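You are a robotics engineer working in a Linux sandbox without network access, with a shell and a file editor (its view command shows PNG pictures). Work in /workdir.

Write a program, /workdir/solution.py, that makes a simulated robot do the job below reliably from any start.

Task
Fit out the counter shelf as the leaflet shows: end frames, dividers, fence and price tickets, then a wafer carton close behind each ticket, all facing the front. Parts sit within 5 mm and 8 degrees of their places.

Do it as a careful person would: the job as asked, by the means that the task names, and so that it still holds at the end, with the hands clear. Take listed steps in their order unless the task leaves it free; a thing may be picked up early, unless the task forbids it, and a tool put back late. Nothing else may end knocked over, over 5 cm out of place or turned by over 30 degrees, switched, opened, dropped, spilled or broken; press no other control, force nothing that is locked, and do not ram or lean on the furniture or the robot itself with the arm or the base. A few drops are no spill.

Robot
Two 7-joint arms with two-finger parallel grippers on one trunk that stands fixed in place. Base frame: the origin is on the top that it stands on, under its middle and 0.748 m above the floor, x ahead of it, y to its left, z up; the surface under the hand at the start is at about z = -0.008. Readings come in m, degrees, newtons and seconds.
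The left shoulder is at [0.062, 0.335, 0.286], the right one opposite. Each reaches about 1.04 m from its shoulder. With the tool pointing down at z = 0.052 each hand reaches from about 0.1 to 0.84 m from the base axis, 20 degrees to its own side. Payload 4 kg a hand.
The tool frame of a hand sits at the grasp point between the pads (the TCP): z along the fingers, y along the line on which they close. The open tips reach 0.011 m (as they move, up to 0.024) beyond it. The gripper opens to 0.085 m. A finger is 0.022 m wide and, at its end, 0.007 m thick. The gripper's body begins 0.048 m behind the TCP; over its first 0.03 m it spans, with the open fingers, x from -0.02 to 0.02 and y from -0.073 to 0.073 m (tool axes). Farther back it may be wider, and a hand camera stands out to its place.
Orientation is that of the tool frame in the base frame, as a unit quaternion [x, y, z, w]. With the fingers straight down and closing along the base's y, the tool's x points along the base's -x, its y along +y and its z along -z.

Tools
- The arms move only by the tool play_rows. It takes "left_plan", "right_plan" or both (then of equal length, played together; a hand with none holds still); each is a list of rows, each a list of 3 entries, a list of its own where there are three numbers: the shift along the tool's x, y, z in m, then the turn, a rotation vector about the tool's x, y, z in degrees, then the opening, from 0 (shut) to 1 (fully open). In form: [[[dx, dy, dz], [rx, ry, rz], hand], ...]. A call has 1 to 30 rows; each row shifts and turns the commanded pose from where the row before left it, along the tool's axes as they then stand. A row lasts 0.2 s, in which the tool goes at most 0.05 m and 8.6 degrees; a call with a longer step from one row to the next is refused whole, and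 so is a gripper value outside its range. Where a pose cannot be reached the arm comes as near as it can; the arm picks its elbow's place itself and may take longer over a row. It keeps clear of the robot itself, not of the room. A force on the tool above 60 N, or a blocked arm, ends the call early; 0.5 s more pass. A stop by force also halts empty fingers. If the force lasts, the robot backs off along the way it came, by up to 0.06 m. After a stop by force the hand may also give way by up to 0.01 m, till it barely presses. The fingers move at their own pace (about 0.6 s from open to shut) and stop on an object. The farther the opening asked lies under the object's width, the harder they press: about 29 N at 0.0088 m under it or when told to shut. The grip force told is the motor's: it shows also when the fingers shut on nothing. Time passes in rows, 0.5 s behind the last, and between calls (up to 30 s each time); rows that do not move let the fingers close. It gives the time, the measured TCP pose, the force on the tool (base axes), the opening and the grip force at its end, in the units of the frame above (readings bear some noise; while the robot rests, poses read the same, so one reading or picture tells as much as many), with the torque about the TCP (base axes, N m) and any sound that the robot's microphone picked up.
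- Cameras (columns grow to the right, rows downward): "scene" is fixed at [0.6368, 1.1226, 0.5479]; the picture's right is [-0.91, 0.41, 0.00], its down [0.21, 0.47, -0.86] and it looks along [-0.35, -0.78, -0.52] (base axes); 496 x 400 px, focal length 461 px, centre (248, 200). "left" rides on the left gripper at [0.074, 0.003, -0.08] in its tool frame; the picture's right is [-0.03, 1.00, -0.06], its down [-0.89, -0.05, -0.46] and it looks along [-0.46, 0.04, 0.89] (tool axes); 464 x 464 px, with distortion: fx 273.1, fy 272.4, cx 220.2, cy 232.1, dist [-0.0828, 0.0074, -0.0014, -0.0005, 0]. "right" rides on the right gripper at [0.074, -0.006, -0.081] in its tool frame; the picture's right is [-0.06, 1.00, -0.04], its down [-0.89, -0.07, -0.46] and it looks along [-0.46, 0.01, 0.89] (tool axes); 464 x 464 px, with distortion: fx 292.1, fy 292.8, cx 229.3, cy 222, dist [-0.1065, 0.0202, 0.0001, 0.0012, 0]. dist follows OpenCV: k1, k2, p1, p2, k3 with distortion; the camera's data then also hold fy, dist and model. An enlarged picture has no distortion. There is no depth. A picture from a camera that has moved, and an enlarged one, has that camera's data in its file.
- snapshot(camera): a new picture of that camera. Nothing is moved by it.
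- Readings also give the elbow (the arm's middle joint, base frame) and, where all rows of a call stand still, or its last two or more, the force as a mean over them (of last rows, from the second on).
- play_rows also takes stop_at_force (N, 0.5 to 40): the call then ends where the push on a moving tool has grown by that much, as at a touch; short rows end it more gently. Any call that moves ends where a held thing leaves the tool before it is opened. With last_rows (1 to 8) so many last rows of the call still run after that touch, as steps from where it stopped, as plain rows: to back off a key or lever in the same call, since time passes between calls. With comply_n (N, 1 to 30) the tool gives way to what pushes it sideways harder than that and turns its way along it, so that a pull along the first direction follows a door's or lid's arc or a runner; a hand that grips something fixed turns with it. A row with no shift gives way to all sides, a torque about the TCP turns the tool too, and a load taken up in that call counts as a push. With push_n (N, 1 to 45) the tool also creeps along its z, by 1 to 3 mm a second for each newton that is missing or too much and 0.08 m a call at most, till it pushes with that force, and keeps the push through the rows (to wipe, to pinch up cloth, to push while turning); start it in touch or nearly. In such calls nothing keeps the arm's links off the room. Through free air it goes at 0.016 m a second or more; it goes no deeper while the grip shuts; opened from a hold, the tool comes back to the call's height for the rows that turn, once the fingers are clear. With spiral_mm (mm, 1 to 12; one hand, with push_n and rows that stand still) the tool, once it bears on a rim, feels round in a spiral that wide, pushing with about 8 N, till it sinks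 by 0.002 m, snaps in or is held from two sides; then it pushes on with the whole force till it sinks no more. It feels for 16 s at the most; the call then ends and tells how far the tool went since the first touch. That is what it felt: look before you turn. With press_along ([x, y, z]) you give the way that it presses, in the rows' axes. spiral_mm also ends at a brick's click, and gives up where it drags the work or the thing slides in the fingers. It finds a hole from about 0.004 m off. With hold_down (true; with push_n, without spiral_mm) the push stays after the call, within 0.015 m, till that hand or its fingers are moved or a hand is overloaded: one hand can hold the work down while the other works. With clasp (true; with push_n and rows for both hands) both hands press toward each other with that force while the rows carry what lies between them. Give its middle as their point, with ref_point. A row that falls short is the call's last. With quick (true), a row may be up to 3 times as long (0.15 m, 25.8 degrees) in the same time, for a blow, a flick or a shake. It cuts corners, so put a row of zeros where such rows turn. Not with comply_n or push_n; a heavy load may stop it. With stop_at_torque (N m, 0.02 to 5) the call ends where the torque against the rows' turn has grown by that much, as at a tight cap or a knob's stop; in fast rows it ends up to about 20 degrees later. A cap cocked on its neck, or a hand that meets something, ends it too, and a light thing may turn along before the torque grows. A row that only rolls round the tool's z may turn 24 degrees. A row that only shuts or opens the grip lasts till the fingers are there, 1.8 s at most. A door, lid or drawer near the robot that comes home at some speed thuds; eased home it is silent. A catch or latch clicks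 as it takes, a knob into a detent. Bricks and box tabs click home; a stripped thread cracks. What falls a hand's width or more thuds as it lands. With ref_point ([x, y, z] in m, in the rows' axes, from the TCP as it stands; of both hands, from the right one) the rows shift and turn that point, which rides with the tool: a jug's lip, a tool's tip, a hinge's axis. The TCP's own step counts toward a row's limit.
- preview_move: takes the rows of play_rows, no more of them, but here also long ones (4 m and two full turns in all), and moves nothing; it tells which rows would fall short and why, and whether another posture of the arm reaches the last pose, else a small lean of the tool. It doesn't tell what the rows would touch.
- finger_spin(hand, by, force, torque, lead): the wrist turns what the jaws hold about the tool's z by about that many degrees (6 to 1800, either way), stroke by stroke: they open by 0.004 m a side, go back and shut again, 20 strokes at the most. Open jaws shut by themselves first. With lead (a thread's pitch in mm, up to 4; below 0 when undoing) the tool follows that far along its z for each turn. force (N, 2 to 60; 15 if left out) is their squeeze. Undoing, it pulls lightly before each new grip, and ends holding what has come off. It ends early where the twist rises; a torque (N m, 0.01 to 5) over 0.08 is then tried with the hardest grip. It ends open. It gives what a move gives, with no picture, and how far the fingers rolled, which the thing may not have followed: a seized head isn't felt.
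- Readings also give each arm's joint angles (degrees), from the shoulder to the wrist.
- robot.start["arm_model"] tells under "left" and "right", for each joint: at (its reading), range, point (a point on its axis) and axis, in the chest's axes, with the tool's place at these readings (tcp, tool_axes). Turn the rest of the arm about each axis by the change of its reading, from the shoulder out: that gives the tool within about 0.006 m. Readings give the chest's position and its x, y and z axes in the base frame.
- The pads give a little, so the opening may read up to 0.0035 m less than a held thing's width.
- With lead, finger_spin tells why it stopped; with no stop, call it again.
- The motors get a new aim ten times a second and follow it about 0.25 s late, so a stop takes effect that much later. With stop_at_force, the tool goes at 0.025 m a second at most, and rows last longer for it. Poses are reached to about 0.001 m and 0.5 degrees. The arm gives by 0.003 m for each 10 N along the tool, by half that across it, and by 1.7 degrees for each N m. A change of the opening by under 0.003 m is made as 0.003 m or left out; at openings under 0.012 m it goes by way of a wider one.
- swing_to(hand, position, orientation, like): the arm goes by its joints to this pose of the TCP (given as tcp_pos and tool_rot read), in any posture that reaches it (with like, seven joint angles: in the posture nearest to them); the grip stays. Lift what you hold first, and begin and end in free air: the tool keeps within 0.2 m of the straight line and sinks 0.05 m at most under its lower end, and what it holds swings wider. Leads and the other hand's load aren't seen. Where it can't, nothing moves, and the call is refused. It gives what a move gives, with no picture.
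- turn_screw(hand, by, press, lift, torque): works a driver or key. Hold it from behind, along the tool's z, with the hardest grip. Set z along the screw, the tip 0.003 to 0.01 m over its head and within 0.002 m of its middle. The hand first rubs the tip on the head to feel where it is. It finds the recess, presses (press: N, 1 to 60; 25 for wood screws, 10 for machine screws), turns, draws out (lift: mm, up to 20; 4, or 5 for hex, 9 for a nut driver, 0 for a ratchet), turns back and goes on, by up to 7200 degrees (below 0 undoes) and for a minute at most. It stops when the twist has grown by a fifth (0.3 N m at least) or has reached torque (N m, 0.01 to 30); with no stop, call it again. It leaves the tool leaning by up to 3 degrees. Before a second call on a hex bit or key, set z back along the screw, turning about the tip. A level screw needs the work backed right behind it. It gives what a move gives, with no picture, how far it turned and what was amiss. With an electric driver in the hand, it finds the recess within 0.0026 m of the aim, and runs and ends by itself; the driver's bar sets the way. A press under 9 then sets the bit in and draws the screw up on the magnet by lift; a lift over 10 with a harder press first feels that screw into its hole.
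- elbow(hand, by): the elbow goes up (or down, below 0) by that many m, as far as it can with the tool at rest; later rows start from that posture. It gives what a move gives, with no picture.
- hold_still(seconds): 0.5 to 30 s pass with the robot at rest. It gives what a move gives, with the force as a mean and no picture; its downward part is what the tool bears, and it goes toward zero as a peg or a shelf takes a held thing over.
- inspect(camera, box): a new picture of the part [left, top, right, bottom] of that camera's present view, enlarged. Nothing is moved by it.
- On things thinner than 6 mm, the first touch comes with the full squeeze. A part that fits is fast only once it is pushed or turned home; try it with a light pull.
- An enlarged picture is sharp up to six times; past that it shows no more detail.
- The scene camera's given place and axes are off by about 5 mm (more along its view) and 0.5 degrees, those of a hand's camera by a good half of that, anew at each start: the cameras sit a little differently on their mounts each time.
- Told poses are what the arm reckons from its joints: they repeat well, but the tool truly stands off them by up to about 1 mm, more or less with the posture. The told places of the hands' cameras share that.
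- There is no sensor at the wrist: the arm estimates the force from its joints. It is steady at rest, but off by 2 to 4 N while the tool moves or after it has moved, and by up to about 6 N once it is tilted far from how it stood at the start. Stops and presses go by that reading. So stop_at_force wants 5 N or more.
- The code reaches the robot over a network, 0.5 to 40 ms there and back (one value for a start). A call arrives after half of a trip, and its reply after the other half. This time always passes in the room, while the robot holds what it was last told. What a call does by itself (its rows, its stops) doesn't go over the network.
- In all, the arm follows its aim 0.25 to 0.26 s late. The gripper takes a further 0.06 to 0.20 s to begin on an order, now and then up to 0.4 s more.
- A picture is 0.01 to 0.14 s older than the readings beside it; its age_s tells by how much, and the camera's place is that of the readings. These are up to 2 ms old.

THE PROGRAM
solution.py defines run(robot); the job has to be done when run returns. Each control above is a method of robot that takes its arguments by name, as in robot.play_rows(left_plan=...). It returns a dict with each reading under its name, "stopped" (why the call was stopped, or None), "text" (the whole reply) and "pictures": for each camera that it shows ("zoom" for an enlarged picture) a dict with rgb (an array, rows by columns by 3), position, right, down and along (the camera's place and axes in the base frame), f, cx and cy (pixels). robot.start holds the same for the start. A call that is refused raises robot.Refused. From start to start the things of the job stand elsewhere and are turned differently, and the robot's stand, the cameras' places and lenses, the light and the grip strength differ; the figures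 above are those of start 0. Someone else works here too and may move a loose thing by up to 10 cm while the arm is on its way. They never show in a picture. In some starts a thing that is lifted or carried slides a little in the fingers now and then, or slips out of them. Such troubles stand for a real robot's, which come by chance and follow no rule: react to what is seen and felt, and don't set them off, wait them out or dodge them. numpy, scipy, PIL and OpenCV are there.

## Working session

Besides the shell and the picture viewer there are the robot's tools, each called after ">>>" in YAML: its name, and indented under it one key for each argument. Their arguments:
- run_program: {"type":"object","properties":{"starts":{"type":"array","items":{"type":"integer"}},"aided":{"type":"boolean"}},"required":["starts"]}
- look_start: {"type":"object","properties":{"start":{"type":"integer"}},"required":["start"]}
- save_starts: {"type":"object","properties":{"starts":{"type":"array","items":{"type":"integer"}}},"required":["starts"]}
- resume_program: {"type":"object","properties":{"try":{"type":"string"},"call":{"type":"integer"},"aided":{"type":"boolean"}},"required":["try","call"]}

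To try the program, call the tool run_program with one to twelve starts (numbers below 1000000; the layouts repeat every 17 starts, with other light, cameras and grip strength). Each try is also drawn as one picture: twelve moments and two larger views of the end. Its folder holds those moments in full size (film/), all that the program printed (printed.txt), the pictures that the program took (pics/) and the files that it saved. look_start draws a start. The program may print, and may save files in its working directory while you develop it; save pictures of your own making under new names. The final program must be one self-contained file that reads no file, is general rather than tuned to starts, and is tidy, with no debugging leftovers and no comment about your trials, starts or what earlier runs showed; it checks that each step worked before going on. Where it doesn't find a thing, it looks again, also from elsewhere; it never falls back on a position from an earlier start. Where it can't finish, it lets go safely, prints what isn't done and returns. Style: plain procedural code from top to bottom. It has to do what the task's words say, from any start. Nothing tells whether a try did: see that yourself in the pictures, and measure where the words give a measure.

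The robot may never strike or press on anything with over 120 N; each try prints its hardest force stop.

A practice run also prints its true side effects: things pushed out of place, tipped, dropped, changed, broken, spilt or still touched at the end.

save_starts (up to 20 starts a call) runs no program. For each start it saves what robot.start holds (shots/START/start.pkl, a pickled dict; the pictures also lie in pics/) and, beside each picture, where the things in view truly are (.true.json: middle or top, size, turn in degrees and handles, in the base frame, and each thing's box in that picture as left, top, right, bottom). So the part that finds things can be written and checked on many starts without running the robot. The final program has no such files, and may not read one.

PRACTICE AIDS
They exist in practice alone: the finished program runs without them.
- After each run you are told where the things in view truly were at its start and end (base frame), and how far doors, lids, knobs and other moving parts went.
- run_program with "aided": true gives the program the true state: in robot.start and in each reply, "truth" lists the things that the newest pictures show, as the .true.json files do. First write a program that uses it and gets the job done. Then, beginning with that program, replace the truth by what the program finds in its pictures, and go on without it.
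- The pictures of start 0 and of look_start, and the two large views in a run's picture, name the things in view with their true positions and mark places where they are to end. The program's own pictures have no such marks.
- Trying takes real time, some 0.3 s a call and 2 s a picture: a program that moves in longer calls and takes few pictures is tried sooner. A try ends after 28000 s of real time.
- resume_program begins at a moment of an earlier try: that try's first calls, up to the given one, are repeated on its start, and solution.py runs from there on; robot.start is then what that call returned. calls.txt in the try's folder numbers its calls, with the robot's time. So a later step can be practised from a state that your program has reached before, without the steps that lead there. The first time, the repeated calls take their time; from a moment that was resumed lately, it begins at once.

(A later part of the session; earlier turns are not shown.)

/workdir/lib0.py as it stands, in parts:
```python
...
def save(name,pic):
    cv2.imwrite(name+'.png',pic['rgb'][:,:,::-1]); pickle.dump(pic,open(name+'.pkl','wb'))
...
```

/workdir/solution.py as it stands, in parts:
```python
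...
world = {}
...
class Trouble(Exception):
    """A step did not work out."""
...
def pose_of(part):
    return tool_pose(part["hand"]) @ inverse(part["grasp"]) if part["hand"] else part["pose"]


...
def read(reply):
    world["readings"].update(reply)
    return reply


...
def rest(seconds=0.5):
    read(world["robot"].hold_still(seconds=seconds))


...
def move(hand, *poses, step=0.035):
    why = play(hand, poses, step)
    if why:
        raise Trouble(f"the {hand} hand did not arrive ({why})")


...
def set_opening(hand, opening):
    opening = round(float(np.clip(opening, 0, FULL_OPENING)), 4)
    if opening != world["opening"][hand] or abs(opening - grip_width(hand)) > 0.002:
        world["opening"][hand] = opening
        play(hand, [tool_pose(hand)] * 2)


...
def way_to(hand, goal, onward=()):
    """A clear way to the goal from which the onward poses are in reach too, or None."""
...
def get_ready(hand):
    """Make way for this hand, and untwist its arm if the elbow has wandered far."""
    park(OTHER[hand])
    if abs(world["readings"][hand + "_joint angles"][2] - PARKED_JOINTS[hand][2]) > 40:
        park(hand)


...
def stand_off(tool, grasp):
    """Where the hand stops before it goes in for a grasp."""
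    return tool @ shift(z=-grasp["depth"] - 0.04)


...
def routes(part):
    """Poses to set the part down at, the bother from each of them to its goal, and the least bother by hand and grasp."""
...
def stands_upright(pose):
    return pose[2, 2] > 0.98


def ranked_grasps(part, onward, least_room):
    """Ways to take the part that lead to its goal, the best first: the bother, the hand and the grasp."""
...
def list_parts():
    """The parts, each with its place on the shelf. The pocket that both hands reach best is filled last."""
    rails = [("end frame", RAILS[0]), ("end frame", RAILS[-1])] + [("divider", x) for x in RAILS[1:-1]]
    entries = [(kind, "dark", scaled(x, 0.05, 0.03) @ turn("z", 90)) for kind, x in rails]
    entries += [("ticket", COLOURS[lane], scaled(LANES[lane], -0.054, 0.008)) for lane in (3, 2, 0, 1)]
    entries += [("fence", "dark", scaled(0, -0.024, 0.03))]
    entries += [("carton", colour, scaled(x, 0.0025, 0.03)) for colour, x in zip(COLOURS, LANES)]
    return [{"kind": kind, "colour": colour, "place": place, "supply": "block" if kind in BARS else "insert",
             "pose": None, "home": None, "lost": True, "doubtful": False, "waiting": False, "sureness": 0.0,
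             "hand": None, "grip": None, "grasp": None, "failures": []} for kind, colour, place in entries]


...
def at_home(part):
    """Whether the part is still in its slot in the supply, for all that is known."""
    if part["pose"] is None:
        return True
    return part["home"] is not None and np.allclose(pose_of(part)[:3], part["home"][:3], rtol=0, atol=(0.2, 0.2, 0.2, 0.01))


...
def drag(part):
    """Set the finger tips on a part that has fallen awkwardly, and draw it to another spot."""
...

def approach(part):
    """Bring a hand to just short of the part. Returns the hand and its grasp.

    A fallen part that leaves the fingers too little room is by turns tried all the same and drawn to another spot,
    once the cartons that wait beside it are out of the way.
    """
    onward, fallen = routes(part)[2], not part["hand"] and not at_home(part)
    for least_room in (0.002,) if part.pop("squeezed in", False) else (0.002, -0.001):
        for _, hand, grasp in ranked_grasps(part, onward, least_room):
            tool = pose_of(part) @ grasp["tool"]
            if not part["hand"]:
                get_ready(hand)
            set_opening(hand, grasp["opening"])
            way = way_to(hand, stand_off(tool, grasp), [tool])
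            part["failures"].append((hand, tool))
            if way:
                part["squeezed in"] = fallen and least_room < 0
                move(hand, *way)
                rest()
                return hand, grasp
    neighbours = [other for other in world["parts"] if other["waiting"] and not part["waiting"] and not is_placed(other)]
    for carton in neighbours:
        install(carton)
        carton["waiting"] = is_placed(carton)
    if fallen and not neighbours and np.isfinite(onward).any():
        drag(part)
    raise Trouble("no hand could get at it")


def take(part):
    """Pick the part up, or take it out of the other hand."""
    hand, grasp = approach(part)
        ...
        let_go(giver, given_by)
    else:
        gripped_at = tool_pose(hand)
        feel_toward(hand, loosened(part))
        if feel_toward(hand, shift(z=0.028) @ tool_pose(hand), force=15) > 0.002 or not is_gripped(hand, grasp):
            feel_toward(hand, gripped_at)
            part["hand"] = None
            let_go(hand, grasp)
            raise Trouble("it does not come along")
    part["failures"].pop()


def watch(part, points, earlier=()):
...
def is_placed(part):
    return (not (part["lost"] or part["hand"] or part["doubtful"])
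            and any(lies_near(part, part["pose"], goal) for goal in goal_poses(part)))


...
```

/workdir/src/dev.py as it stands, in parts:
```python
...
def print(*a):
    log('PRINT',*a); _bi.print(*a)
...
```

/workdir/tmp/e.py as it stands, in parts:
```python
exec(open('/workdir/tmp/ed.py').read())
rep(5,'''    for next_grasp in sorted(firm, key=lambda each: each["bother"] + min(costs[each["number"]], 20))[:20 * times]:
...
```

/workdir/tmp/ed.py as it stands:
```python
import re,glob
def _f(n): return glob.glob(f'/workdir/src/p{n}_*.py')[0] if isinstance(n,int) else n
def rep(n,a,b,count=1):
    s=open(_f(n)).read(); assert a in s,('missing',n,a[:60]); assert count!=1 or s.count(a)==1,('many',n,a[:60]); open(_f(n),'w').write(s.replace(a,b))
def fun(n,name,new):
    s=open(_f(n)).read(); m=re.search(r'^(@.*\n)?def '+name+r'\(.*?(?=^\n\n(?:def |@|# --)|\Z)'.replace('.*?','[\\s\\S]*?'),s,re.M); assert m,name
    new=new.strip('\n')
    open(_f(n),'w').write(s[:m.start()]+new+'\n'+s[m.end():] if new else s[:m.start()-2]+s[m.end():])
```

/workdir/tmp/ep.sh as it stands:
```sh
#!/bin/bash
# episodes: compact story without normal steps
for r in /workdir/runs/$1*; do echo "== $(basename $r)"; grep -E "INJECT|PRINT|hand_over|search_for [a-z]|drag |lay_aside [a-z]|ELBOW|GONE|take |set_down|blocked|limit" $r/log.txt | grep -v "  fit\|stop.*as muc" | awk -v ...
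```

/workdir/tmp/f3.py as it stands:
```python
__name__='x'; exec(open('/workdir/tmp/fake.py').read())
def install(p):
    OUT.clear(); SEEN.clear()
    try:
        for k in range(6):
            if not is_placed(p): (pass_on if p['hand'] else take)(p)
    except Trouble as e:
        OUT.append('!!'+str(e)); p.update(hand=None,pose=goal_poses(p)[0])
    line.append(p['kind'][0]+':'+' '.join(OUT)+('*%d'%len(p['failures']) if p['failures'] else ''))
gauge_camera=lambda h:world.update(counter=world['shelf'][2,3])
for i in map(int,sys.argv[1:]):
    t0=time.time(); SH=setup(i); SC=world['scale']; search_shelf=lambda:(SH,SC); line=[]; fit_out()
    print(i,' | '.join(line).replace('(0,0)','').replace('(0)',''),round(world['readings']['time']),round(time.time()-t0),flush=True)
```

View /workdir/tmp/a.png

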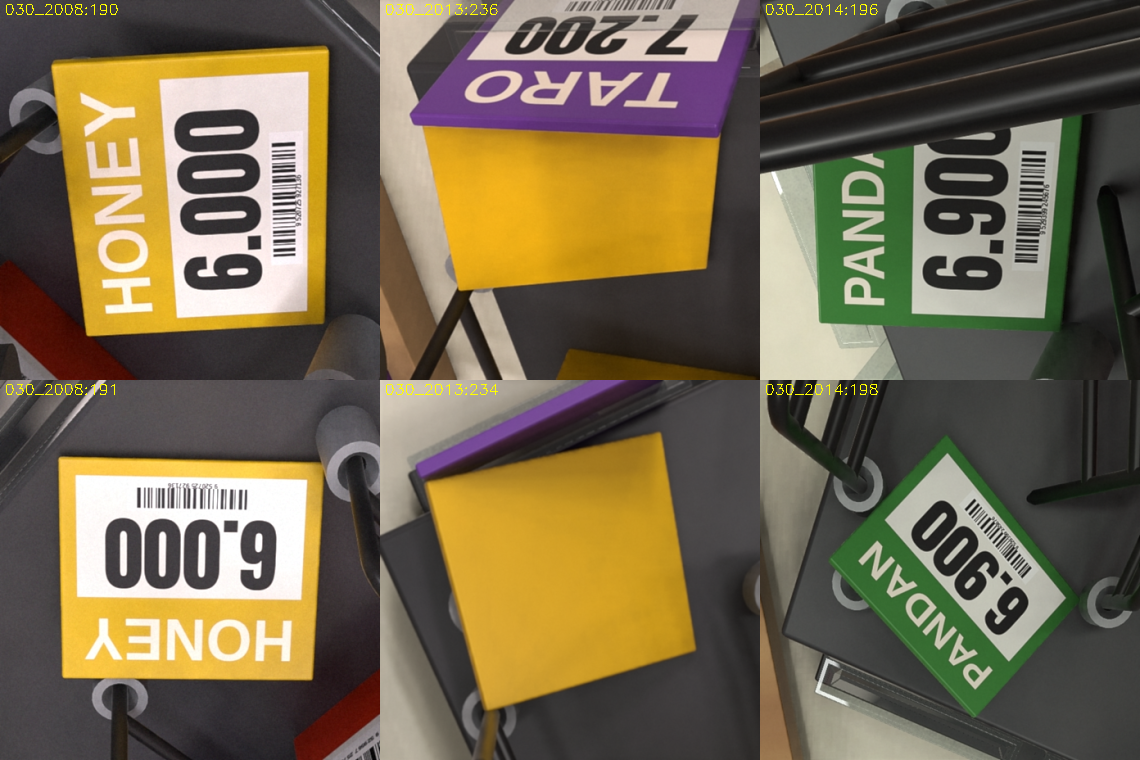

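```bash
cd /workdir; cat > tmp/e1.py <<'EOF'
exec(open('/workdir/tmp/ed.py').read())
fun(7,'approach','''
def approach(part):
    """Bring a hand to just short of the part. Returns the hand and its grasp.

    A fallen part is tried once even if it leaves the fingers too little room, and twice otherwise. Then it is
    drawn to another spot, once the cartons that wait beside it are out of the way.
    """
    onward, loose = routes(part)[2], not part["hand"] and not at_home(part)
    fallen = loose and not stands_upright(part["pose"])
    for least_room in (0.002, -0.001)[:2 - fallen * part["tries"]]:
        for _, hand, grasp in ranked_grasps(part, onward, least_room):
            tool = pose_of(part) @ grasp["tool"]
            if not part["hand"]:
                get_ready(hand)
            set_opening(hand, grasp["opening"])
            way = way_to(hand, stand_off(tool, grasp), [tool])
            part["failures"].append((hand, tool))
            if way:
                part["tries"] += fallen
                move(hand, *way)
                rest()
                return hand, grasp
    part["tries"] = 0
    neighbours = [other for other in world["parts"] if other["waiting"] and not part["waiting"] and not is_placed(other)]
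    for carton in neighbours:
        install(carton)
        carton["waiting"] = is_placed(carton)
    if loose and not neighbours and np.isfinite(onward).any():
        drag(part)
    raise Trouble("no hand could get at it")
''')
rep(7,'''            raise Trouble("it does not come along")
    part["failures"].pop()
''','''            raise Trouble("it does not come along")
    part["failures"].pop()
    part["tries"] = 0
''')
rep(6,'''"grasp": None, "failures": []} for''','''"grasp": None, "failures": [], "tries": 0} for''')
EOF
python3 tmp/e1.py; grep -n "squeezed" src/p*.py; cat src/p[0-9]_*.py src/dev.py > solution.py; timeout 500 python3 tmp/f3.py 3 2>&1 | tail -5
```

```text
3 e:L>-156 | e:L>156 | d:L>-78 | d:L>0 | d:L>78 | c:WR>117 | c:WL>-117 | t:R>117 | t:R(-10)>39 | t:L(-10)>-117 | t:L(20)>-39 | f:L>0 | c:L>-117 | c:L>-39 | c:L>39 | c:L>117 709 107
```

>>> run_program:
  starts: [3000,3001,3002,3003,3004,3005,3006,3007,3008,3009,3010,3011]

```text
start 3000: the program ran to its end; ended at 1113 s after 758 calls; force stops 0; side effects: none; picture: runs/031_start3000/film.png
truly, at the start (base frame, m): counter shelf middle [0.366, 0.354, 0.071], turned -138.0 degrees; wire fence middle [0.672, 0.557, 0.028], turned -53.0 degrees; tall end frame middle [0.666, 0.401, 0.049], turned -143.0 degrees; tall end frame middle [0.63, 0.448, 0.049], turned -143.0 degrees; low wire divider middle [0.593, 0.496, 0.029], turned -143.0 degrees; low wire divider middle [0.558, 0.542, 0.029], turned -143.0 degrees; low wire divider middle [0.522, 0.59, 0.029], turned -143.0 degrees; red price ticket middle [0.162, 0.231, 0.023], turned 41.0 degrees; raspberry wafer carton middle [0.138, 0.125, 0.06], turned 41.0 degrees; yellow price ticket middle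 [0.133, 0.265, 0.023], turned 41.0 degrees; honey wafer carton middle [0.18, 0.077, 0.06], turned -139.0 degrees; green price ticket middle [0.095, 0.173, 0.023], turned 41.0 degrees; pandan wafer carton middle [0.204, 0.183, 0.06], turned -139.0 degrees; purple price ticket middle [0.066, 0.206, 0.023], turned 41.0 degrees; taro wafer carton middle [0.246, 0.135, 0.06], turned 41.0 degrees; counter shelf leaflet middle [0.712, 0.13, 0.128], turned -147.0 degrees
truly, at the end (base frame, m): counter shelf middle [0.366, 0.354, 0.071], turned -138.0 degrees; wire fence middle [0.33, 0.394, 0.054], turned -138.0 degrees; tall end frame middle [0.264, 0.238, 0.075], turned 132.0 degrees; tall end frame middle [0.492, 0.443, 0.075], turned 132.0 degrees; low wire divider middle [0.378, 0.341, 0.055], turned 132.0 degrees; low wire divider middle [0.435, 0.392, 0.055], turned 132.0 degrees; low wire divider middle [0.322, 0.29, 0.055], turned 132.0 degrees; red price ticket middle [0.396, 0.494, 0.027], turned -138.0 degrees; raspberry wafer carton middle [0.434, 0.452, 0.086], turned -138.0 degrees; yellow price ticket middle [0.338, 0.441, 0.027], turned -138.0 degrees; honey wafer carton middle [0.377, 0.4, 0.086], turned -137.0 degrees; green price ticket middle [0.282, 0.391, 0.027], turned -138.0 degrees; pandan wafer carton middle [0.32, 0.348, 0.086], turned -138.0 degrees; purple price ticket middle [0.224, 0.339, 0.027], turned -137.0 degrees; taro wafer carton middle [0.263, 0.296, 0.086], turned -138.0 degrees
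The shelf is fitted out.

start 3001: the program ran to its end; ended at 1040 s after 726 calls; force stops 0; side effects: none; picture: runs/031_start3001/film.png
truly, at the start (base frame, m): counter shelf middle [0.368, 0.366, 0.07], turned -142.0 degrees; wire fence middle [0.635, 0.636, 0.028], turned -43.0 degrees; tall end frame middle [0.658, 0.483, 0.049], turned -133.0 degrees; tall end frame middle [0.615, 0.523, 0.049], turned -133.0 degrees; low wire divider middle [0.569, 0.565, 0.029], turned -133.0 degrees; low wire divider middle [0.526, 0.605, 0.029], turned -133.0 degrees; low wire divider middle [0.482, 0.645, 0.029], turned -133.0 degrees; red price ticket middle [0.118, 0.268, 0.023], turned 46.0 degrees; raspberry wafer carton middle [0.179, 0.084, 0.06], turned 46.0 degrees; yellow price ticket middle [0.088, 0.174, 0.023], turned -134.0 degrees; honey wafer carton middle [0.241, 0.147, 0.06], turned 46.0 degrees; green price ticket middle [0.15, 0.237, 0.023], turned 46.0 degrees; pandan wafer carton middle [0.133, 0.129, 0.06], turned 46.0 degrees; purple price ticket middle [0.056, 0.205, 0.023], turned 46.0 degrees; taro wafer carton middle [0.195, 0.192, 0.06], turned 46.0 degrees; counter shelf leaflet middle [0.576, 0.083, 0.127], turned -142.0 degrees
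truly, at the end (base frame, m): counter shelf middle [0.368, 0.366, 0.07], turned -142.0 degrees; wire fence middle [0.334, 0.409, 0.053], turned 38.0 degrees; tall end frame middle [0.502, 0.447, 0.074], turned 128.0 degrees; tall end frame middle [0.257, 0.257, 0.074], turned 128.0 degrees; low wire divider middle [0.379, 0.351, 0.055], turned 128.0 degrees; low wire divider middle [0.319, 0.305, 0.055], turned 128.0 degrees; low wire divider middle [0.439, 0.399, 0.055], turned 128.0 degrees; red price ticket middle [0.407, 0.502, 0.027], turned -142.0 degrees; raspberry wafer carton middle [0.442, 0.458, 0.085], turned -142.0 degrees; yellow price ticket middle [0.348, 0.456, 0.027], turned -142.0 degrees; honey wafer carton middle [0.381, 0.411, 0.085], turned -142.0 degrees; green price ticket middle [0.286, 0.408, 0.027], turned -142.0 degrees; pandan wafer carton middle [0.321, 0.364, 0.085], turned -142.0 degrees; purple price ticket middle [0.226, 0.362, 0.027], turned -142.0 degrees; taro wafer carton middle [0.26, 0.317, 0.085], turned -142.0 degrees; counter shelf leaflet middle [0.576, 0.083, 0.127], turned -142.0 degrees
The shelf is fitted out.

start 3002: the program ran to its end; ended at 1078 s after 742 calls; force stops 0; side effects: none; picture: runs/031_start3002/film.png
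truly, at the start (base frame, m): counter shelf middle [0.369, 0.299, 0.066], turned -132.0 degrees; wire fence middle [0.604, 0.561, 0.023], turned -42.0 degrees; tall end frame middle [0.63, 0.409, 0.044], turned -132.0 degrees; tall end frame middle [0.586, 0.448, 0.044], turned -132.0 degrees; low wire divider middle [0.539, 0.489, 0.025], turned -132.0 degrees; low wire divider middle [0.495, 0.528, 0.025], turned -132.0 degrees; low wire divider middle [0.451, 0.568, 0.025], turned -132.0 degrees; red price ticket middle [0.027, 0.199, 0.019], turned 39.0 degrees; raspberry wafer carton middle [0.134, 0.065, 0.055], turned 39.0 degrees; yellow price ticket middle [0.124, 0.22, 0.019], turned -141.0 degrees; honey wafer carton middle [0.203, 0.12, 0.055], turned 39.0 degrees; green price ticket middle [0.096, 0.254, 0.019], turned -142.0 degrees; pandan wafer carton middle [0.094, 0.115, 0.055], turned -141.0 degrees; purple price ticket middle [0.055, 0.165, 0.019], turned -141.0 degrees; taro wafer carton middle [0.163, 0.17, 0.055], turned -141.0 degrees; counter shelf leaflet middle [0.51, 0.004, 0.123], turned -153.0 degrees
truly, at the end (base frame, m): counter shelf middle [0.369, 0.299, 0.066], turned -132.0 degrees; wire fence middle [0.328, 0.337, 0.049], turned 48.0 degrees; tall end frame middle [0.485, 0.403, 0.07], turned 138.0 degrees; tall end frame middle [0.282, 0.175, 0.07], turned 138.0 degrees; low wire divider middle [0.434, 0.346, 0.05], turned 138.0 degrees; low wire divider middle [0.332, 0.231, 0.05], turned 138.0 degrees; low wire divider middle [0.382, 0.288, 0.05], turned 138.0 degrees; red price ticket middle [0.383, 0.441, 0.023], turned -132.0 degrees; raspberry wafer carton middle [0.425, 0.403, 0.081], turned -132.0 degrees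; yellow price ticket middle [0.332, 0.384, 0.023], turned -132.0 degrees; honey wafer carton middle [0.375, 0.346, 0.081], turned -132.0 degrees; green price ticket middle [0.281, 0.327, 0.023], turned -132.0 degrees; pandan wafer carton middle [0.323, 0.29, 0.081], turned -132.0 degrees; purple price ticket middle [0.23, 0.269, 0.023], turned -132.0 degrees; taro wafer carton middle [0.272, 0.232, 0.081], turned -132.0 degrees; counter shelf leaflet middle [0.51, 0.004, 0.123], turned -153.0 degrees
The shelf is fitted out.

start 3003: the program ran to its end; ended at 1063 s after 778 calls; force stops 0; side effects: none; picture: runs/031_start3003/film.png
truly, at the start (base frame, m): counter shelf middle [0.313, 0.338, 0.066], turned -123.0 degrees; wire fence middle [0.503, 0.63, 0.026], turned -36.0 degrees; tall end frame middle [0.542, 0.488, 0.046], turned -126.0 degrees; tall end frame middle [0.496, 0.521, 0.046], turned -126.0 degrees; low wire divider middle [0.448, 0.555, 0.027], turned -126.0 degrees; low wire divider middle [0.402, 0.588, 0.027], turned -126.0 degrees; low wire divider middle [0.357, 0.621, 0.027], turned -126.0 degrees; red price ticket middle [0.065, 0.206, 0.021], turned 52.0 degrees; raspberry wafer carton middle [0.194, 0.105, 0.056], turned 52.0 degrees; honey wafer carton middle [0.142, 0.039, 0.056], turned 52.0 degrees; green price ticket middle [0.013, 0.14, 0.021], turned -128.0 degrees; pandan wafer carton middle [0.146, 0.143, 0.056], turned 52.0 degrees; taro wafer carton middle [0.094, 0.076, 0.056], turned 52.0 degrees; counter shelf leaflet middle [0.518, 0.051, 0.127], turned -114.0 degrees; drilled block middle [0.463, 0.574, 0.003], turned -126.0 degrees; delivery insert middle [0.109, 0.118, 0.004],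 turned -128.0 degrees
truly, at the end (base frame, m): counter shelf middle [0.313, 0.338, 0.066], turned -123.0 degrees; wire fence middle [0.269, 0.366, 0.05], turned 57.0 degrees; tall end frame middle [0.405, 0.449, 0.07], turned 147.0 degrees; tall end frame middle [0.248, 0.206, 0.07], turned 147.0 degrees; low wire divider middle [0.287, 0.267, 0.051], turned 147.0 degrees; low wire divider middle [0.366, 0.39, 0.051], turned 147.0 degrees; low wire divider middle [0.327, 0.329, 0.051], turned 147.0 degrees; red price ticket middle [0.305, 0.474, 0.025], turned -123.0 degrees; raspberry wafer carton middle [0.35, 0.444, 0.081], turned -123.0 degrees; yellow price ticket middle [0.265, 0.412, 0.025], turned -123.0 degrees; honey wafer carton middle [0.31, 0.383, 0.081], turned -123.0 degrees; green price ticket middle [0.225, 0.351, 0.025], turned -123.0 degrees; pandan wafer carton middle [0.271, 0.322, 0.081], turned -123.0 degrees; purple price ticket middle [0.186, 0.289, 0.025], turned -123.0 degrees; taro wafer carton middle [0.23, 0.26, 0.081], turned -123.0 degrees; counter shelf leaflet middle [0.518, 0.051, 0.127], turned -114.0 degrees
The shelf is fitted out.

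start 3004: the program ran to its end; ended at 1016 s after 719 calls; force stops 0; side effects: none; picture: runs/031_start3004/film.png
truly, at the start (base frame, m): counter shelf middle [0.374, 0.317, 0.063], turned -144.0 degrees; wire fence middle [0.66, 0.546, 0.022], turned -53.0 degrees; tall end frame middle [0.655, 0.397, 0.042], turned -143.0 degrees; tall end frame middle [0.621, 0.443, 0.042], turned -143.0 degrees; low wire divider middle [0.584, 0.491, 0.023], turned -143.0 degrees; low wire divider middle [0.55, 0.536, 0.023], turned -143.0 degrees; low wire divider middle [0.516, 0.582, 0.023], turned -143.0 degrees; red price ticket middle [0.064, 0.161, 0.017], turned 38.0 degrees; raspberry wafer carton middle [0.14, 0.064, 0.053], turned 38.0 degrees; yellow price ticket middle [0.131, 0.214, 0.017], turned -142.0 degrees; honey wafer carton middle [0.169, 0.165, 0.053], turned 38.0 degrees; green price ticket middle [0.105, 0.247, 0.017], turned 38.0 degrees; pandan wafer carton middle [0.102, 0.113, 0.053], turned -142.0 degrees; purple price ticket middle [0.038, 0.194, 0.017], turned -142.0 degrees; taro wafer carton middle [0.207, 0.117, 0.053], turned -142.0 degrees; counter shelf leaflet middle [0.631, 0.053, 0.123], turned -154.0 degrees
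truly, at the end (base frame, m): counter shelf middle [0.374, 0.317, 0.063], turned -144.0 degrees; wire fence middle [0.343, 0.36, 0.046], turned -144.0 degrees; tall end frame middle [0.506, 0.391, 0.067], turned 126.0 degrees; tall end frame middle [0.263, 0.216, 0.067], turned 126.0 degrees; low wire divider middle [0.384, 0.303, 0.048], turned 126.0 degrees; low wire divider middle [0.325, 0.26, 0.048], turned 126.0 degrees; low wire divider middle [0.444, 0.346, 0.048], turned 126.0 degrees; red price ticket middle [0.416, 0.447, 0.021], turned -144.0 degrees; raspberry wafer carton middle [0.448, 0.404, 0.078], turned -144.0 degrees; yellow price ticket middle [0.356, 0.404, 0.021], turned -144.0 degrees; honey wafer carton middle [0.388, 0.36, 0.078], turned -144.0 degrees; green price ticket middle [0.295, 0.361, 0.021], turned -144.0 degrees; pandan wafer carton middle [0.328, 0.317, 0.078], turned -144.0 degrees; purple price ticket middle [0.236, 0.318, 0.021], turned -144.0 degrees; taro wafer carton middle [0.266, 0.275, 0.078], turned -145.0 degrees
The shelf is fitted out.

start 3005: the program ran to its end; ended at 1104 s after 764 calls; force stops 0; side effects: none; picture: runs/031_start3005/film.png
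truly, at the start (base frame, m): counter shelf middle [0.401, 0.351, 0.07], turned -140.0 degrees; wire fence middle [0.68, 0.581, 0.03], turned -46.0 degrees; tall end frame middle [0.694, 0.436, 0.05], turned -136.0 degrees; tall end frame middle [0.655, 0.476, 0.05], turned -136.0 degrees; low wire divider middle [0.614, 0.518, 0.031], turned -136.0 degrees; low wire divider middle [0.575, 0.558, 0.031], turned -136.0 degrees; low wire divider middle [0.536, 0.598, 0.031], turned -136.0 degrees; red price ticket middle [0.165, 0.246, 0.026], turned -135.0 degrees; raspberry wafer carton middle [0.15, 0.144, 0.06], turned -135.0 degrees; yellow price ticket middle [0.077, 0.216, 0.026], turned 46.0 degrees; honey wafer carton middle [0.251, 0.161, 0.06], turned 44.0 degrees; green price ticket middle [0.136, 0.275, 0.026], turned 45.0 degrees; pandan wafer carton middle [0.193, 0.102, 0.06], turned 45.0 degrees; purple price ticket middle [0.107, 0.187, 0.026], turned -135.0 degrees; taro wafer carton middle [0.208, 0.204, 0.06], turned 47.0 degrees; drilled block middle [0.631, 0.534, 0.007], turned -136.0 degrees
truly, at the end (base frame, m): counter shelf middle [0.401, 0.351, 0.07], turned -140.0 degrees; wire fence middle [0.368, 0.391, 0.054], turned -140.0 degrees; tall end frame middle [0.302, 0.245, 0.074], turned 130.0 degrees; tall end frame middle [0.524, 0.434, 0.074], turned 130.0 degrees; low wire divider middle [0.413, 0.34, 0.055], turned 130.0 degrees; low wire divider middle [0.467, 0.385, 0.055], turned 131.0 degrees; low wire divider middle [0.357, 0.292, 0.055], turned 130.0 degrees; red price ticket middle [0.432, 0.482, 0.029], turned -140.0 degrees; raspberry wafer carton middle [0.466, 0.442, 0.084], turned -140.0 degrees; yellow price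 ticket middle [0.377, 0.435, 0.029], turned -139.0 degrees; honey wafer carton middle [0.412, 0.396, 0.084], turned -139.0 degrees; green price ticket middle [0.322, 0.388, 0.029], turned -140.0 degrees; pandan wafer carton middle [0.357, 0.347, 0.084], turned -139.0 degrees; purple price ticket middle [0.268, 0.342, 0.029], turned -140.0 degrees; taro wafer carton middle [0.302, 0.302, 0.084], turned -140.0 degrees
The red ticket: the left hand was stopped (stopped in row 8 (left hand): the held thing left the tool; the commanded pose is now the measured one).
The red ticket slipped out of the fingers.
The shelf is fitted out.

start 3006: the program ran to its end; ended at 1051 s after 733 calls; force stops 0; side effects: none; picture: runs/031_start3006/film.png
truly, at the start (base frame, m): counter shelf middle [0.395, 0.342, 0.071], turned -135.0 degrees; wire fence middle [0.643, 0.612, 0.03], turned -43.0 degrees; tall end frame middle [0.664, 0.465, 0.05], turned -133.0 degrees; tall end frame middle [0.622, 0.503, 0.05], turned -133.0 degrees; low wire divider middle [0.579, 0.544, 0.032], turned -133.0 degrees; low wire divider middle [0.537, 0.583, 0.032], turned -133.0 degrees; low wire divider middle [0.496, 0.621, 0.032], turned -133.0 degrees; red price ticket middle [0.141, 0.266, 0.026], turned 40.0 degrees; raspberry wafer carton middle [0.142, 0.132, 0.061], turned 40.0 degrees; yellow price ticket middle [0.168, 0.234, 0.026], turned -140.0 degrees; honey wafer carton middle [0.182, 0.085, 0.061], turned 40.0 degrees; green price ticket middle [0.103, 0.179, 0.026], turned 39.0 degrees; pandan wafer carton middle [0.207, 0.187, 0.061], turned 40.0 degrees; purple price ticket middle [0.076, 0.212, 0.026], turned -140.0 degrees; taro wafer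 carton middle [0.246, 0.14, 0.061], turned -141.0 degrees; counter shelf leaflet middle [0.596, 0.025, 0.131], turned -131.0 degrees
truly, at the end (base frame, m): counter shelf middle [0.395, 0.342, 0.071], turned -135.0 degrees; wire fence middle [0.357, 0.379, 0.055], turned 46.0 degrees; tall end frame middle [0.512, 0.437, 0.075], turned 135.0 degrees; tall end frame middle [0.302, 0.224, 0.075], turned 135.0 degrees; low wire divider middle [0.355, 0.278, 0.056], turned 136.0 degrees; low wire divider middle [0.458, 0.383, 0.056], turned 136.0 degrees; low wire divider middle [0.406, 0.329, 0.056], turned 135.0 degrees; red price ticket middle [0.415, 0.478, 0.03], turned -135.0 degrees; raspberry wafer carton middle [0.453, 0.439, 0.086], turned -135.0 degrees; yellow price ticket middle [0.363, 0.425, 0.03], turned -135.0 degrees; honey wafer carton middle [0.402, 0.387, 0.086], turned -135.0 degrees; green price ticket middle [0.312, 0.373, 0.03], turned -135.0 degrees; pandan wafer carton middle [0.349, 0.335, 0.086], turned -135.0 degrees; purple price ticket middle [0.259, 0.32, 0.03], turned -135.0 degrees; taro wafer carton middle [0.298, 0.282, 0.086], turned -134.0 degrees; counter shelf leaflet middle [0.596, 0.025, 0.131], turned -131.0 degrees
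The shelf is fitted out.

start 3007: the program ran to its end; ended at 1091 s after 774 calls; force stops 0; side effects: none; picture: runs/031_start3007/film.png
truly, at the start (base frame, m): counter shelf middle [0.314, 0.343, 0.074], turned -133.0 degrees; wire fence middle [0.61, 0.575, 0.03], turned -54.0 degrees; tall end frame middle [0.602, 0.416, 0.052], turned -144.0 degrees; tall end frame middle [0.567, 0.464, 0.052], turned -144.0 degrees; low wire divider middle [0.529, 0.515, 0.032], turned -144.0 degrees; low wire divider middle [0.493, 0.564, 0.032], turned -144.0 degrees; low wire divider middle [0.457, 0.613, 0.032], turned -144.0 degrees; red price ticket middle [0.011, 0.153, 0.026], turned 50.0 degrees; raspberry wafer carton middle [0.206, 0.11, 0.064], turned 50.0 degrees; yellow price ticket middle [0.046, 0.124, 0.026], turned 50.0 degrees; honey wafer carton middle [0.155, 0.152, 0.064], turned 50.0 degrees; green price ticket middle [0.105, 0.194, 0.026], turned -130.0 degrees; pandan wafer carton middle [0.148, 0.039, 0.064], turned 50.0 degrees; purple price ticket middle [0.07, 0.223, 0.026], turned -130.0 degrees; taro wafer carton middle [0.097, 0.081, 0.064], turned 50.0 degrees; counter shelf leaflet middle [0.551, 0.045, 0.129], turned -138.0 degrees
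truly, at the end (base frame, m): counter shelf middle [0.314, 0.343, 0.074], turned -133.0 degrees; wire fence middle [0.273, 0.38, 0.056], turned -133.0 degrees; tall end frame middle [0.22, 0.214, 0.078], turned 137.0 degrees; tall end frame middle [0.435, 0.446, 0.078], turned 137.0 degrees; low wire divider middle [0.327, 0.33, 0.058], turned 137.0 degrees; low wire divider middle [0.38, 0.389, 0.058], turned 137.0 degrees; low wire divider middle [0.274, 0.272, 0.058], turned 137.0 degrees; red price ticket middle [0.331, 0.489, 0.03], turned -133.0 degrees; raspberry wafer carton middle [0.371, 0.449, 0.09], turned -132.0 degrees; yellow price ticket middle [0.276, 0.431, 0.03], turned -133.0 degrees; honey wafer carton middle [0.319, 0.392, 0.09], turned -133.0 degrees; green price ticket middle [0.223, 0.373, 0.03], turned -133.0 degrees; pandan wafer carton middle [0.266, 0.334, 0.09], turned -132.0 degrees; purple price ticket middle [0.169, 0.315, 0.03], turned -133.0 degrees; taro wafer carton middle [0.212, 0.277, 0.09], turned -133.0 degrees; counter shelf leaflet middle [0.551, 0.045, 0.129], turned -138.0 degrees
The shelf is fitted out.

start 3008: the program ran to its end; ended at 1147 s after 803 calls; force stops 0; side effects: none; picture: runs/031_start3008/film.png
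truly, at the start (base frame, m): counter shelf middle [0.296, 0.336, 0.077], turned -136.0 degrees; wire fence middle [0.596, 0.578, 0.033], turned -39.0 degrees; tall end frame middle [0.63, 0.421, 0.055], turned -129.0 degrees; tall end frame middle [0.582, 0.46, 0.055], turned -129.0 degrees; low wire divider middle [0.532, 0.501, 0.034], turned -129.0 degrees; low wire divider middle [0.484, 0.539, 0.034], turned -129.0 degrees; low wire divider middle [0.437, 0.578, 0.034], turned -129.0 degrees; red price ticket middle [0.061, 0.211, 0.028], turned 48.0 degrees; raspberry wafer carton middle [0.084, 0.068, 0.066], turned 49.0 degrees; yellow price ticket middle [0.096, 0.181, 0.028], turned -132.0 degrees; honey wafer carton middle [0.145, 0.137, 0.066], turned 47.0 degrees; pandan wafer carton middle [0.134, 0.024, 0.066], turned -132.0 degrees; purple price ticket middle [0.035, 0.112, 0.028], turned -132.0 degrees; taro wafer carton middle [0.195, 0.093, 0.066], turned 48.0 degrees; counter shelf leaflet middle [0.583, 0.092, 0.131], turned -132.0 degrees; drilled block middle [0.549, 0.52, 0.008], turned -129.0 degrees
truly, at the end (base frame, m): counter shelf middle [0.296, 0.336, 0.077], turned -136.0 degrees; wire fence middle [0.256, 0.377, 0.059], turned 44.0 degrees; tall end frame middle [0.197, 0.213, 0.081], turned 134.0 degrees; tall end frame middle [0.425, 0.436, 0.081], turned 134.0 degrees; low wire divider middle [0.253, 0.268, 0.061], turned 134.0 degrees; low wire divider middle [0.367, 0.379, 0.061], turned 134.0 degrees; low wire divider middle [0.31, 0.324, 0.061], turned 134.0 degrees; red price ticket middle [0.32, 0.482, 0.032], turned -135.0 degrees; raspberry wafer carton middle [0.361, 0.439, 0.093], turned -136.0 degrees; yellow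 price ticket middle [0.263, 0.426, 0.032], turned -136.0 degrees; honey wafer carton middle [0.305, 0.385, 0.093], turned -136.0 degrees; green price ticket middle [0.207, 0.371, 0.032], turned -136.0 degrees; pandan wafer carton middle [0.248, 0.33, 0.093], turned -135.0 degrees; purple price ticket middle [0.15, 0.315, 0.032], turned -136.0 degrees; taro wafer carton middle [0.19, 0.274, 0.093], turned -136.0 degrees; counter shelf leaflet middle [0.583, 0.092, 0.131], turned -132.0 degrees
The shelf is fitted out.

start 3009: the program ran to its end; ended at 1102 s after 758 calls; force stops 0; side effects: none; picture: runs/031_start3009/film.png
truly, at the start (base frame, m): counter shelf middle [0.319, 0.304, 0.066], turned -134.0 degrees; wire fence middle [0.542, 0.602, 0.024], turned -40.0 degrees; tall end frame middle [0.57, 0.453, 0.045], turned -130.0 degrees; tall end frame middle [0.526, 0.49, 0.045], turned -130.0 degrees; low wire divider middle [0.48, 0.53, 0.026], turned -130.0 degrees; low wire divider middle [0.435, 0.568, 0.026], turned -130.0 degrees; low wire divider middle [0.391, 0.605, 0.026], turned -130.0 degrees; red price ticket middle [-0.005, 0.159, 0.02], turned 48.0 degrees; raspberry wafer carton middle [0.073, 0.087, 0.056], turned 48.0 degrees; yellow price ticket middle [0.085, 0.194, 0.02], turned 48.0 degrees; honey wafer carton middle [0.119, 0.045, 0.056], turned 48.0 degrees; green price ticket middle [0.027, 0.129, 0.02], turned 48.0 degrees; pandan wafer carton middle [0.178, 0.109, 0.056], turned -132.0 degrees; purple price ticket middle [0.053, 0.223, 0.02], turned 48.0 degrees; taro wafer carton middle [0.131, 0.151, 0.056], turned -133.0 degrees; counter shelf leaflet middle [0.561, 0.068, 0.125], turned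 -147.0 degrees
truly, at the end (base frame, m): counter shelf middle [0.319, 0.304, 0.066], turned -134.0 degrees; wire fence middle [0.281, 0.341, 0.05], turned 46.0 degrees; tall end frame middle [0.434, 0.397, 0.07], turned 136.0 degrees; tall end frame middle [0.226, 0.186, 0.07], turned 136.0 degrees; low wire divider middle [0.383, 0.345, 0.051], turned 136.0 degrees; low wire divider middle [0.332, 0.293, 0.051], turned 136.0 degrees; low wire divider middle [0.279, 0.238, 0.051], turned 135.0 degrees; red price ticket middle [0.339, 0.443, 0.024], turned -134.0 degrees; raspberry wafer carton middle [0.377, 0.405, 0.081], turned -134.0 degrees; yellow price ticket middle [0.286, 0.389, 0.024], turned -134.0 degrees; honey wafer carton middle [0.326, 0.35, 0.081], turned -135.0 degrees; green price ticket middle [0.233, 0.336, 0.024], turned -134.0 degrees; pandan wafer carton middle [0.273, 0.296, 0.081], turned -134.0 degrees; purple price ticket middle [0.18, 0.282, 0.024], turned -134.0 degrees; taro wafer carton middle [0.218, 0.245, 0.081], turned -134.0 degrees; counter shelf leaflet middle [0.561, 0.068, 0.125], turned -147.0 degrees
The shelf is fitted out.

start 3010: the program ran to its end; ended at 1170 s after 815 calls; force stops 0; side effects: none; picture: runs/031_start3010/film.png
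truly, at the start (base frame, m): counter shelf middle [0.35, 0.327, 0.082], turned -131.0 degrees; wire fence middle [0.589, 0.628, 0.035], turned -36.0 degrees; tall end frame middle [0.632, 0.466, 0.058], turned -126.0 degrees; tall end frame middle [0.58, 0.504, 0.058], turned -126.0 degrees; low wire divider middle [0.526, 0.544, 0.037], turned -126.0 degrees; low wire divider middle [0.474, 0.582, 0.037], turned -126.0 degrees; low wire divider middle [0.423, 0.62, 0.037], turned -126.0 degrees; red price ticket middle [0.085, 0.228, 0.031], turned 50.0 degrees; raspberry wafer carton middle [0.165, 0.034, 0.071], turned -130.0 degrees; yellow price ticket middle [0.059, 0.124, 0.031], turned 50.0 degrees; honey wafer carton middle [0.112, 0.079, 0.071], turned -130.0 degrees; green price ticket middle [0.121, 0.197, 0.031], turned 50.0 degrees; pandan wafer carton middle [0.174, 0.152, 0.071], turned 50.0 degrees; purple price ticket middle [0.022, 0.155, 0.031], turned 50.0 degrees; taro wafer carton middle [0.227, 0.107, 0.071], turned 50.0 degrees; counter shelf leaflet middle [0.561, 0.061, 0.132], turned -139.0 degrees
truly, at the end (base frame, m): counter shelf middle [0.35, 0.327, 0.082], turned -131.0 degrees; wire fence middle [0.306, 0.365, 0.063], turned 49.0 degrees; tall end frame middle [0.255, 0.191, 0.086], turned 139.0 degrees; tall end frame middle [0.474, 0.439, 0.086], turned 138.0 degrees; low wire divider middle [0.365, 0.315, 0.065], turned 139.0 degrees; low wire divider middle [0.309, 0.251, 0.065], turned 139.0 degrees; low wire divider middle [0.42, 0.377, 0.065], turned -41.0 degrees; red price ticket middle [0.364, 0.481, 0.035], turned -131.0 degrees; raspberry wafer carton middle [0.409, 0.44, 0.098], turned -131.0 degrees; yellow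 price ticket middle [0.309, 0.419, 0.035], turned -131.0 degrees; honey wafer carton middle [0.354, 0.378, 0.098], turned -132.0 degrees; green price ticket middle [0.254, 0.356, 0.035], turned -131.0 degrees; pandan wafer carton middle [0.3, 0.314, 0.098], turned -131.0 degrees; purple price ticket middle [0.199, 0.294, 0.035], turned -131.0 degrees; taro wafer carton middle [0.245, 0.253, 0.098], turned -131.0 degrees; counter shelf leaflet middle [0.561, 0.061, 0.132], turned -139.0 degrees
The end frame: the left hand did not arrive (stopped in row 5 (left hand): the held thing left the tool; the commanded pose is now the measured one).
The end frame slipped out of the fingers.
The shelf is fitted out.

start 3011: the program ran to its end; ended at 1065 s after 736 calls; force stops 0; side effects: none; picture: runs/031_start3011/film.png
truly, at the start (base frame, m): counter shelf middle [0.389, 0.354, 0.069], turned -136.0 degrees; wire fence middle [0.575, 0.656, 0.028], turned -29.0 degrees; tall end frame middle [0.63, 0.518, 0.048], turned -119.0 degrees; tall end frame middle [0.581, 0.545, 0.048], turned -119.0 degrees; low wire divider middle [0.528, 0.574, 0.03], turned -119.0 degrees; low wire divider middle [0.479, 0.602, 0.03], turned -119.0 degrees; low wire divider middle [0.429, 0.629, 0.03], turned -119.0 degrees; red price ticket middle [0.077, 0.147, 0.024], turned -132.0 degrees; raspberry wafer carton middle [0.122, 0.105, 0.059], turned -132.0 degrees; yellow price ticket middle [0.134, 0.209, 0.024], turned 48.0 degrees; honey wafer carton middle [0.167, 0.064, 0.059], turned 48.0 degrees; green price ticket middle [0.102, 0.238, 0.024], turned 48.0 degrees; pandan wafer carton middle [0.225, 0.127, 0.059], turned -132.0 degrees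; taro wafer carton middle [0.179, 0.168, 0.059], turned 48.0 degrees; drilled block middle [0.541, 0.595, 0.005], turned -119.0 degrees; counter shelf leaflet middle [0.581, 0.077, 0.129], turned -118.0 degrees
truly, at the end (base frame, m): counter shelf middle [0.389, 0.354, 0.069], turned -136.0 degrees; wire fence middle [0.351, 0.393, 0.053], turned 44.0 degrees; tall end frame middle [0.504, 0.443, 0.073], turned 134.0 degrees; tall end frame middle [0.294, 0.237, 0.073], turned 134.0 degrees; low wire divider middle [0.349, 0.291, 0.054], turned 135.0 degrees; low wire divider middle [0.453, 0.393, 0.054], turned 134.0 degrees; low wire divider middle [0.401, 0.342, 0.054], turned 134.0 degrees; red price ticket middle [0.412, 0.49, 0.028], turned -135.0 degrees; raspberry wafer carton middle [0.45, 0.451, 0.084], turned -135.0 degrees; yellow price ticket middle [0.359, 0.438, 0.028], turned -136.0 degrees; honey wafer carton middle [0.396, 0.4, 0.084], turned -135.0 degrees; green price ticket middle [0.306, 0.387, 0.028], turned -135.0 degrees; pandan wafer carton middle [0.343, 0.347, 0.084], turned -135.0 degrees; purple price ticket middle [0.254, 0.335, 0.028], turned -136.0 degrees; taro wafer carton middle [0.292, 0.296, 0.084], turned -136.0 degrees; counter shelf leaflet middle [0.581, 0.077, 0.129], turned -118.0 degrees
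The shelf is fitted out.
```

```bash
cd /workdir; ls runs/031_start3005 | grep -v "^v[0-9]" ; cp -r src /tmp/src_bak8; bash tmp/ep.sh 031 | cut -c1-330
```

```text
calls.txt
cwd.txt
end.pk
endtruth.pk
film
film.png
log.txt
moves.txt
pics
printed.txt
refused.txt
solution.py
== 031_start3000
E E D D D rC gC pT gT rT yT fence rC yC gC pC PRINT The shelf is fitted out.;
== 031_start3001
E E D D D gC pC pT gT rT rT yT fence rC yC gC pC PRINT The shelf is fitted out.;
== 031_start3002
E E D D D gC pC pT gT rT yT fence rC yC gC pC PRINT The shelf is fitted out.;
== 031_start3003
E E D D D gC pC pT gT rT yT fence rC yC gC pC PRINT The shelf is fitted out.;
== 031_start3004
E E D D D gC yC pT gT rT yT fence rC yC gC pC PRINT The shelf is fitted out.;
== 031_start3005
E E D D D rC pC pT gT tk rT;!the L hand was stopped (the held ;!SLIP;srch;rT yT fence rC yC gC pC PRINT The shelf is fitted out.;
== 031_start3006
E E D D D rC gC pT gT rT rT yT fence rC yC gC pC PRINT The shelf is fitted out.;
== 031_start3007
E E D D D pC yC pT pT gT rT yT fence rC yC gC pC PRINT The shelf is fitted out.;
== 031_start3008
E E D D D rC yC pT pT gT gT rT yT fence rC yC gC pC PRINT The shelf is fitted out.;
== 031_start3009
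E E D D D pC rC pT gT rT yT fence rC yC gC pC PRINT The shelf is fitted out.;
== 031_start3010
E E !the L hand did not arrive (the he;!SLIP;srch;E D D D yC gC pT gT rT yT fence rC yC gC pC PRINT The shelf is fitted out.;
== 031_start3011
E E D D D rC pC pT gT rT yT fence rC yC gC pC PRINT The shelf is fitted out.;
```

View /workdir/runs/031_start3005/film.png

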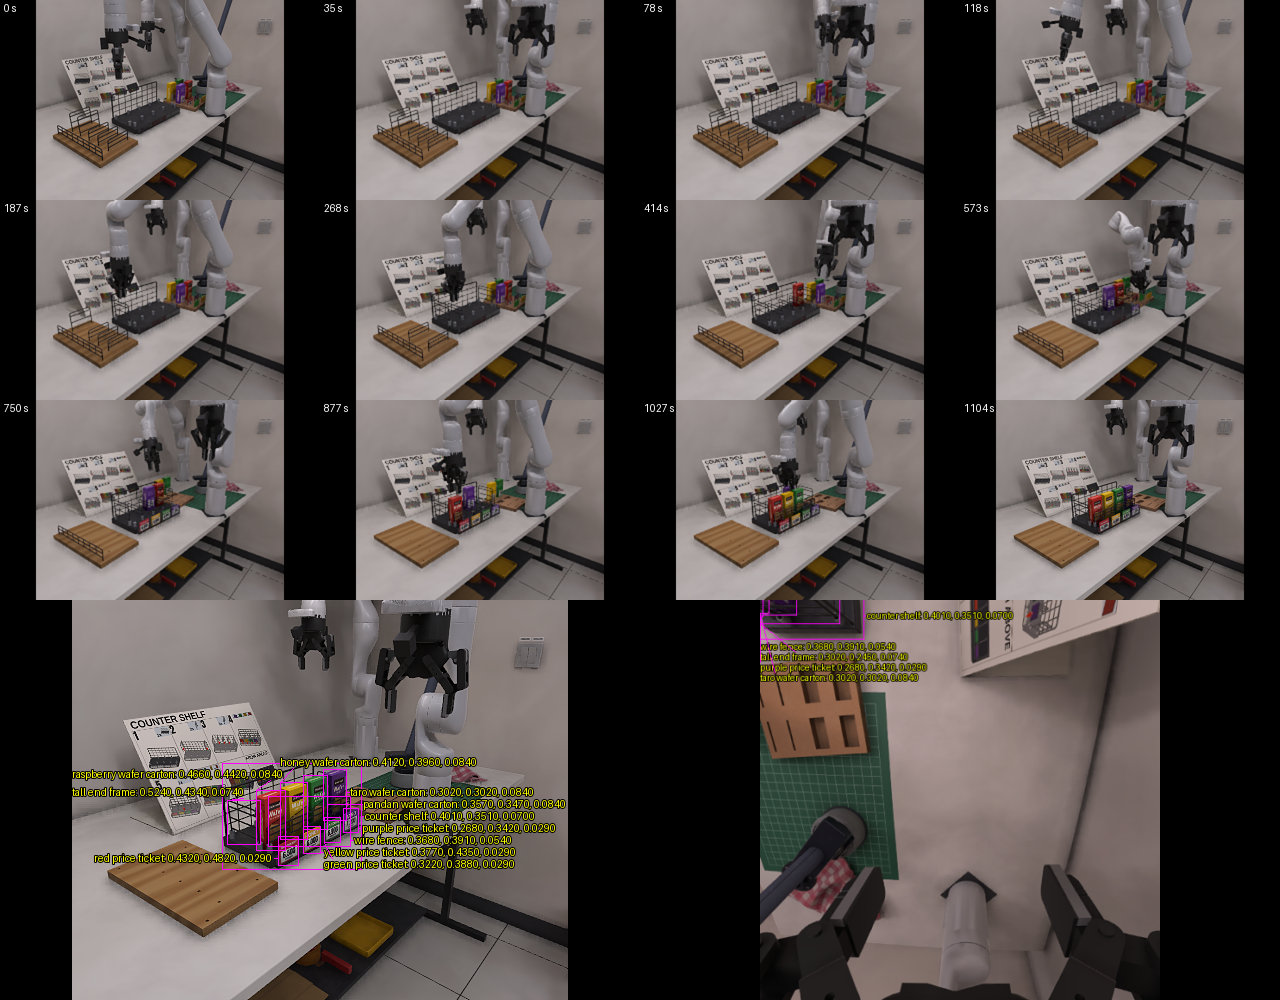

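```bash
cd /workdir; ls runs | head -8; ls runs/001*/ runs/001*/pics | head -40; ls tmp/*.png | head -30
```

```text
002_start0
003_start0
004_start0
005_start0
006_start0
007_start0
007_start7
008_start1
tmp/a.png
tmp/b.png
tmp/c.png
tmp/scenes0.png
tmp/scenes1.pngls: cannot access 'runs/001*/': No such file or directory
ls: cannot access 'runs/001*/pics': No such file or directory
```

```bash
cd /workdir; ls runs/002_start0 runs/002_start0/pics | head -40; cat src/x1.py | head -36; ls start0/pics
```

```text
runs/002_start0:
pics

runs/002_start0/pics:
000_left.json
000_left.png
000_right.json
000_right.png
000_scene.json
000_scene.png
def begin(robot):
    world.clear()
    world.update({"robot": robot, "readings": dict(robot.start), "scale": 1.0, "counter": -0.005,
                  "mount error": {hand: np.eye(4) for hand in HANDS}})
    world["aim"] = {hand: tool_pose(hand) for hand in HANDS}
    world["opening"] = {hand: FULL_OPENING for hand in HANDS}
    world["lens"] = {hand: look(hand) for hand in HANDS}
    world["mount"] = {hand: inverse(tool_pose(hand)) @ world["lens"][hand]["told"] for hand in HANDS}
def run(robot):
    begin(robot); t0=_tm.time()
    for h in HANDS:
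        p=world['aim'][h].copy(); p[2,3]=max(p[2,3],0.34); move(h,p)
    move('right',hand_pose(0.2,-0.05,0.34,180))
    v=look_from('left',hand_pose(0.34,0.36,0.32,135))
    world['shelf'],world['scale']=guess_shelf(v)
    log('guess',world['shelf'][:3,3],yaw_of(world['shelf']),world['scale'])
    def lf(h,p,pts=None):
        v=look_from(h,p,pts); log(h,world['readings'][h+'_joint angles'],world['readings'][h+'_elbow']); return v
    yaw=yaw_of(world['shelf']); S=carry(world['shelf'],world['scale']*SOCKETS); mid=S.mean(0)
    vs=[v]+[lf('left',viewpoint(mid,0.33,yaw+a,t),S) for a,t in((270,-15),(180,20),(180,-10),(90,5))]
    e=calibrate('left',vs,True); world['counter']=world['shelf'][2,3]
    log('cal',e,world['shelf'][:3,3],yaw_of(world['shelf']),world['scale'],world['mount error']['left'][:3,3]*1000,rotation_vector(world['mount error']['left']))
    B=carry(world['shelf']@scaled(-0.3,0.03,0.03),(0,0,0))
    lf('left',viewpoint(B,0.33,yaw+180,-10))
    lf('left',viewpoint(B,0.34,yaw+270,12))
    move('left',hand_pose(0.45,0.58,0.33,45))
    mid=S[[3,4,8,9]].mean(0); keep=world['shelf']
    vs=[lf('right',viewpoint(mid,0.33,yaw+a,t),S[[2,3,4,7,8,9,11]]) for a,t in((-10,25),(270,0),(170,-15),(90,10))]
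    e=calibrate('right',vs,False)
    log('cal',e,(world['shelf'][:3,3]-keep[:3,3])*1000,yaw_of(world['shelf']),world['scale'],world['mount error']['right'][:3,3]*1000,rotation_vector(world['mount error']['right']))
    T=np.array([0.12,0.15,0.06]); P=T+corners((0.2,0.2,0.04))
    lf('right',viewpoint(T,0.34,-45,15),P)
    lf('right',viewpoint(T+[0.02,-0.02,0],0.34,45,0),P)
    lf('right',viewpoint(T,0.34,178,15),P)
    log('real',_tm.time()-t0)
000_left.json
000_left.png
000_right.json
000_right.png
000_scene.json
000_scene.png
```

```bash
cd /workdir; python3 -c "
from PIL import Image
import glob
fs=sorted(glob.glob('runs/031_start3005/film/*')); print(fs[-4:], Image.open(fs[-1]).size)
fs=sorted(glob.glob('shots/*/pics/*right.png')); print(len(fs))
W=Image.new('RGB',(6*200,3*200))
for i,f in enumerate(fs[:18]): W.paste(Image.open(f).resize((200,200)),(i%6*200,i//6*200))
W.save('tmp/a.png'); print([f.split('/')[1] for f in fs[:18]])
"
```

```text
['runs/031_start3005/film/08_750s.png', 'runs/031_start3005/film/09_877s.png', 'runs/031_start3005/film/10_1027s.png', 'runs/031_start3005/film/11_1104s.png'] (640, 400)
17
['0', '1', '10', '11', '12', '13', '14', '15', '16', '2', '3', '4', '5', '6', '7', '8', '9']
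```

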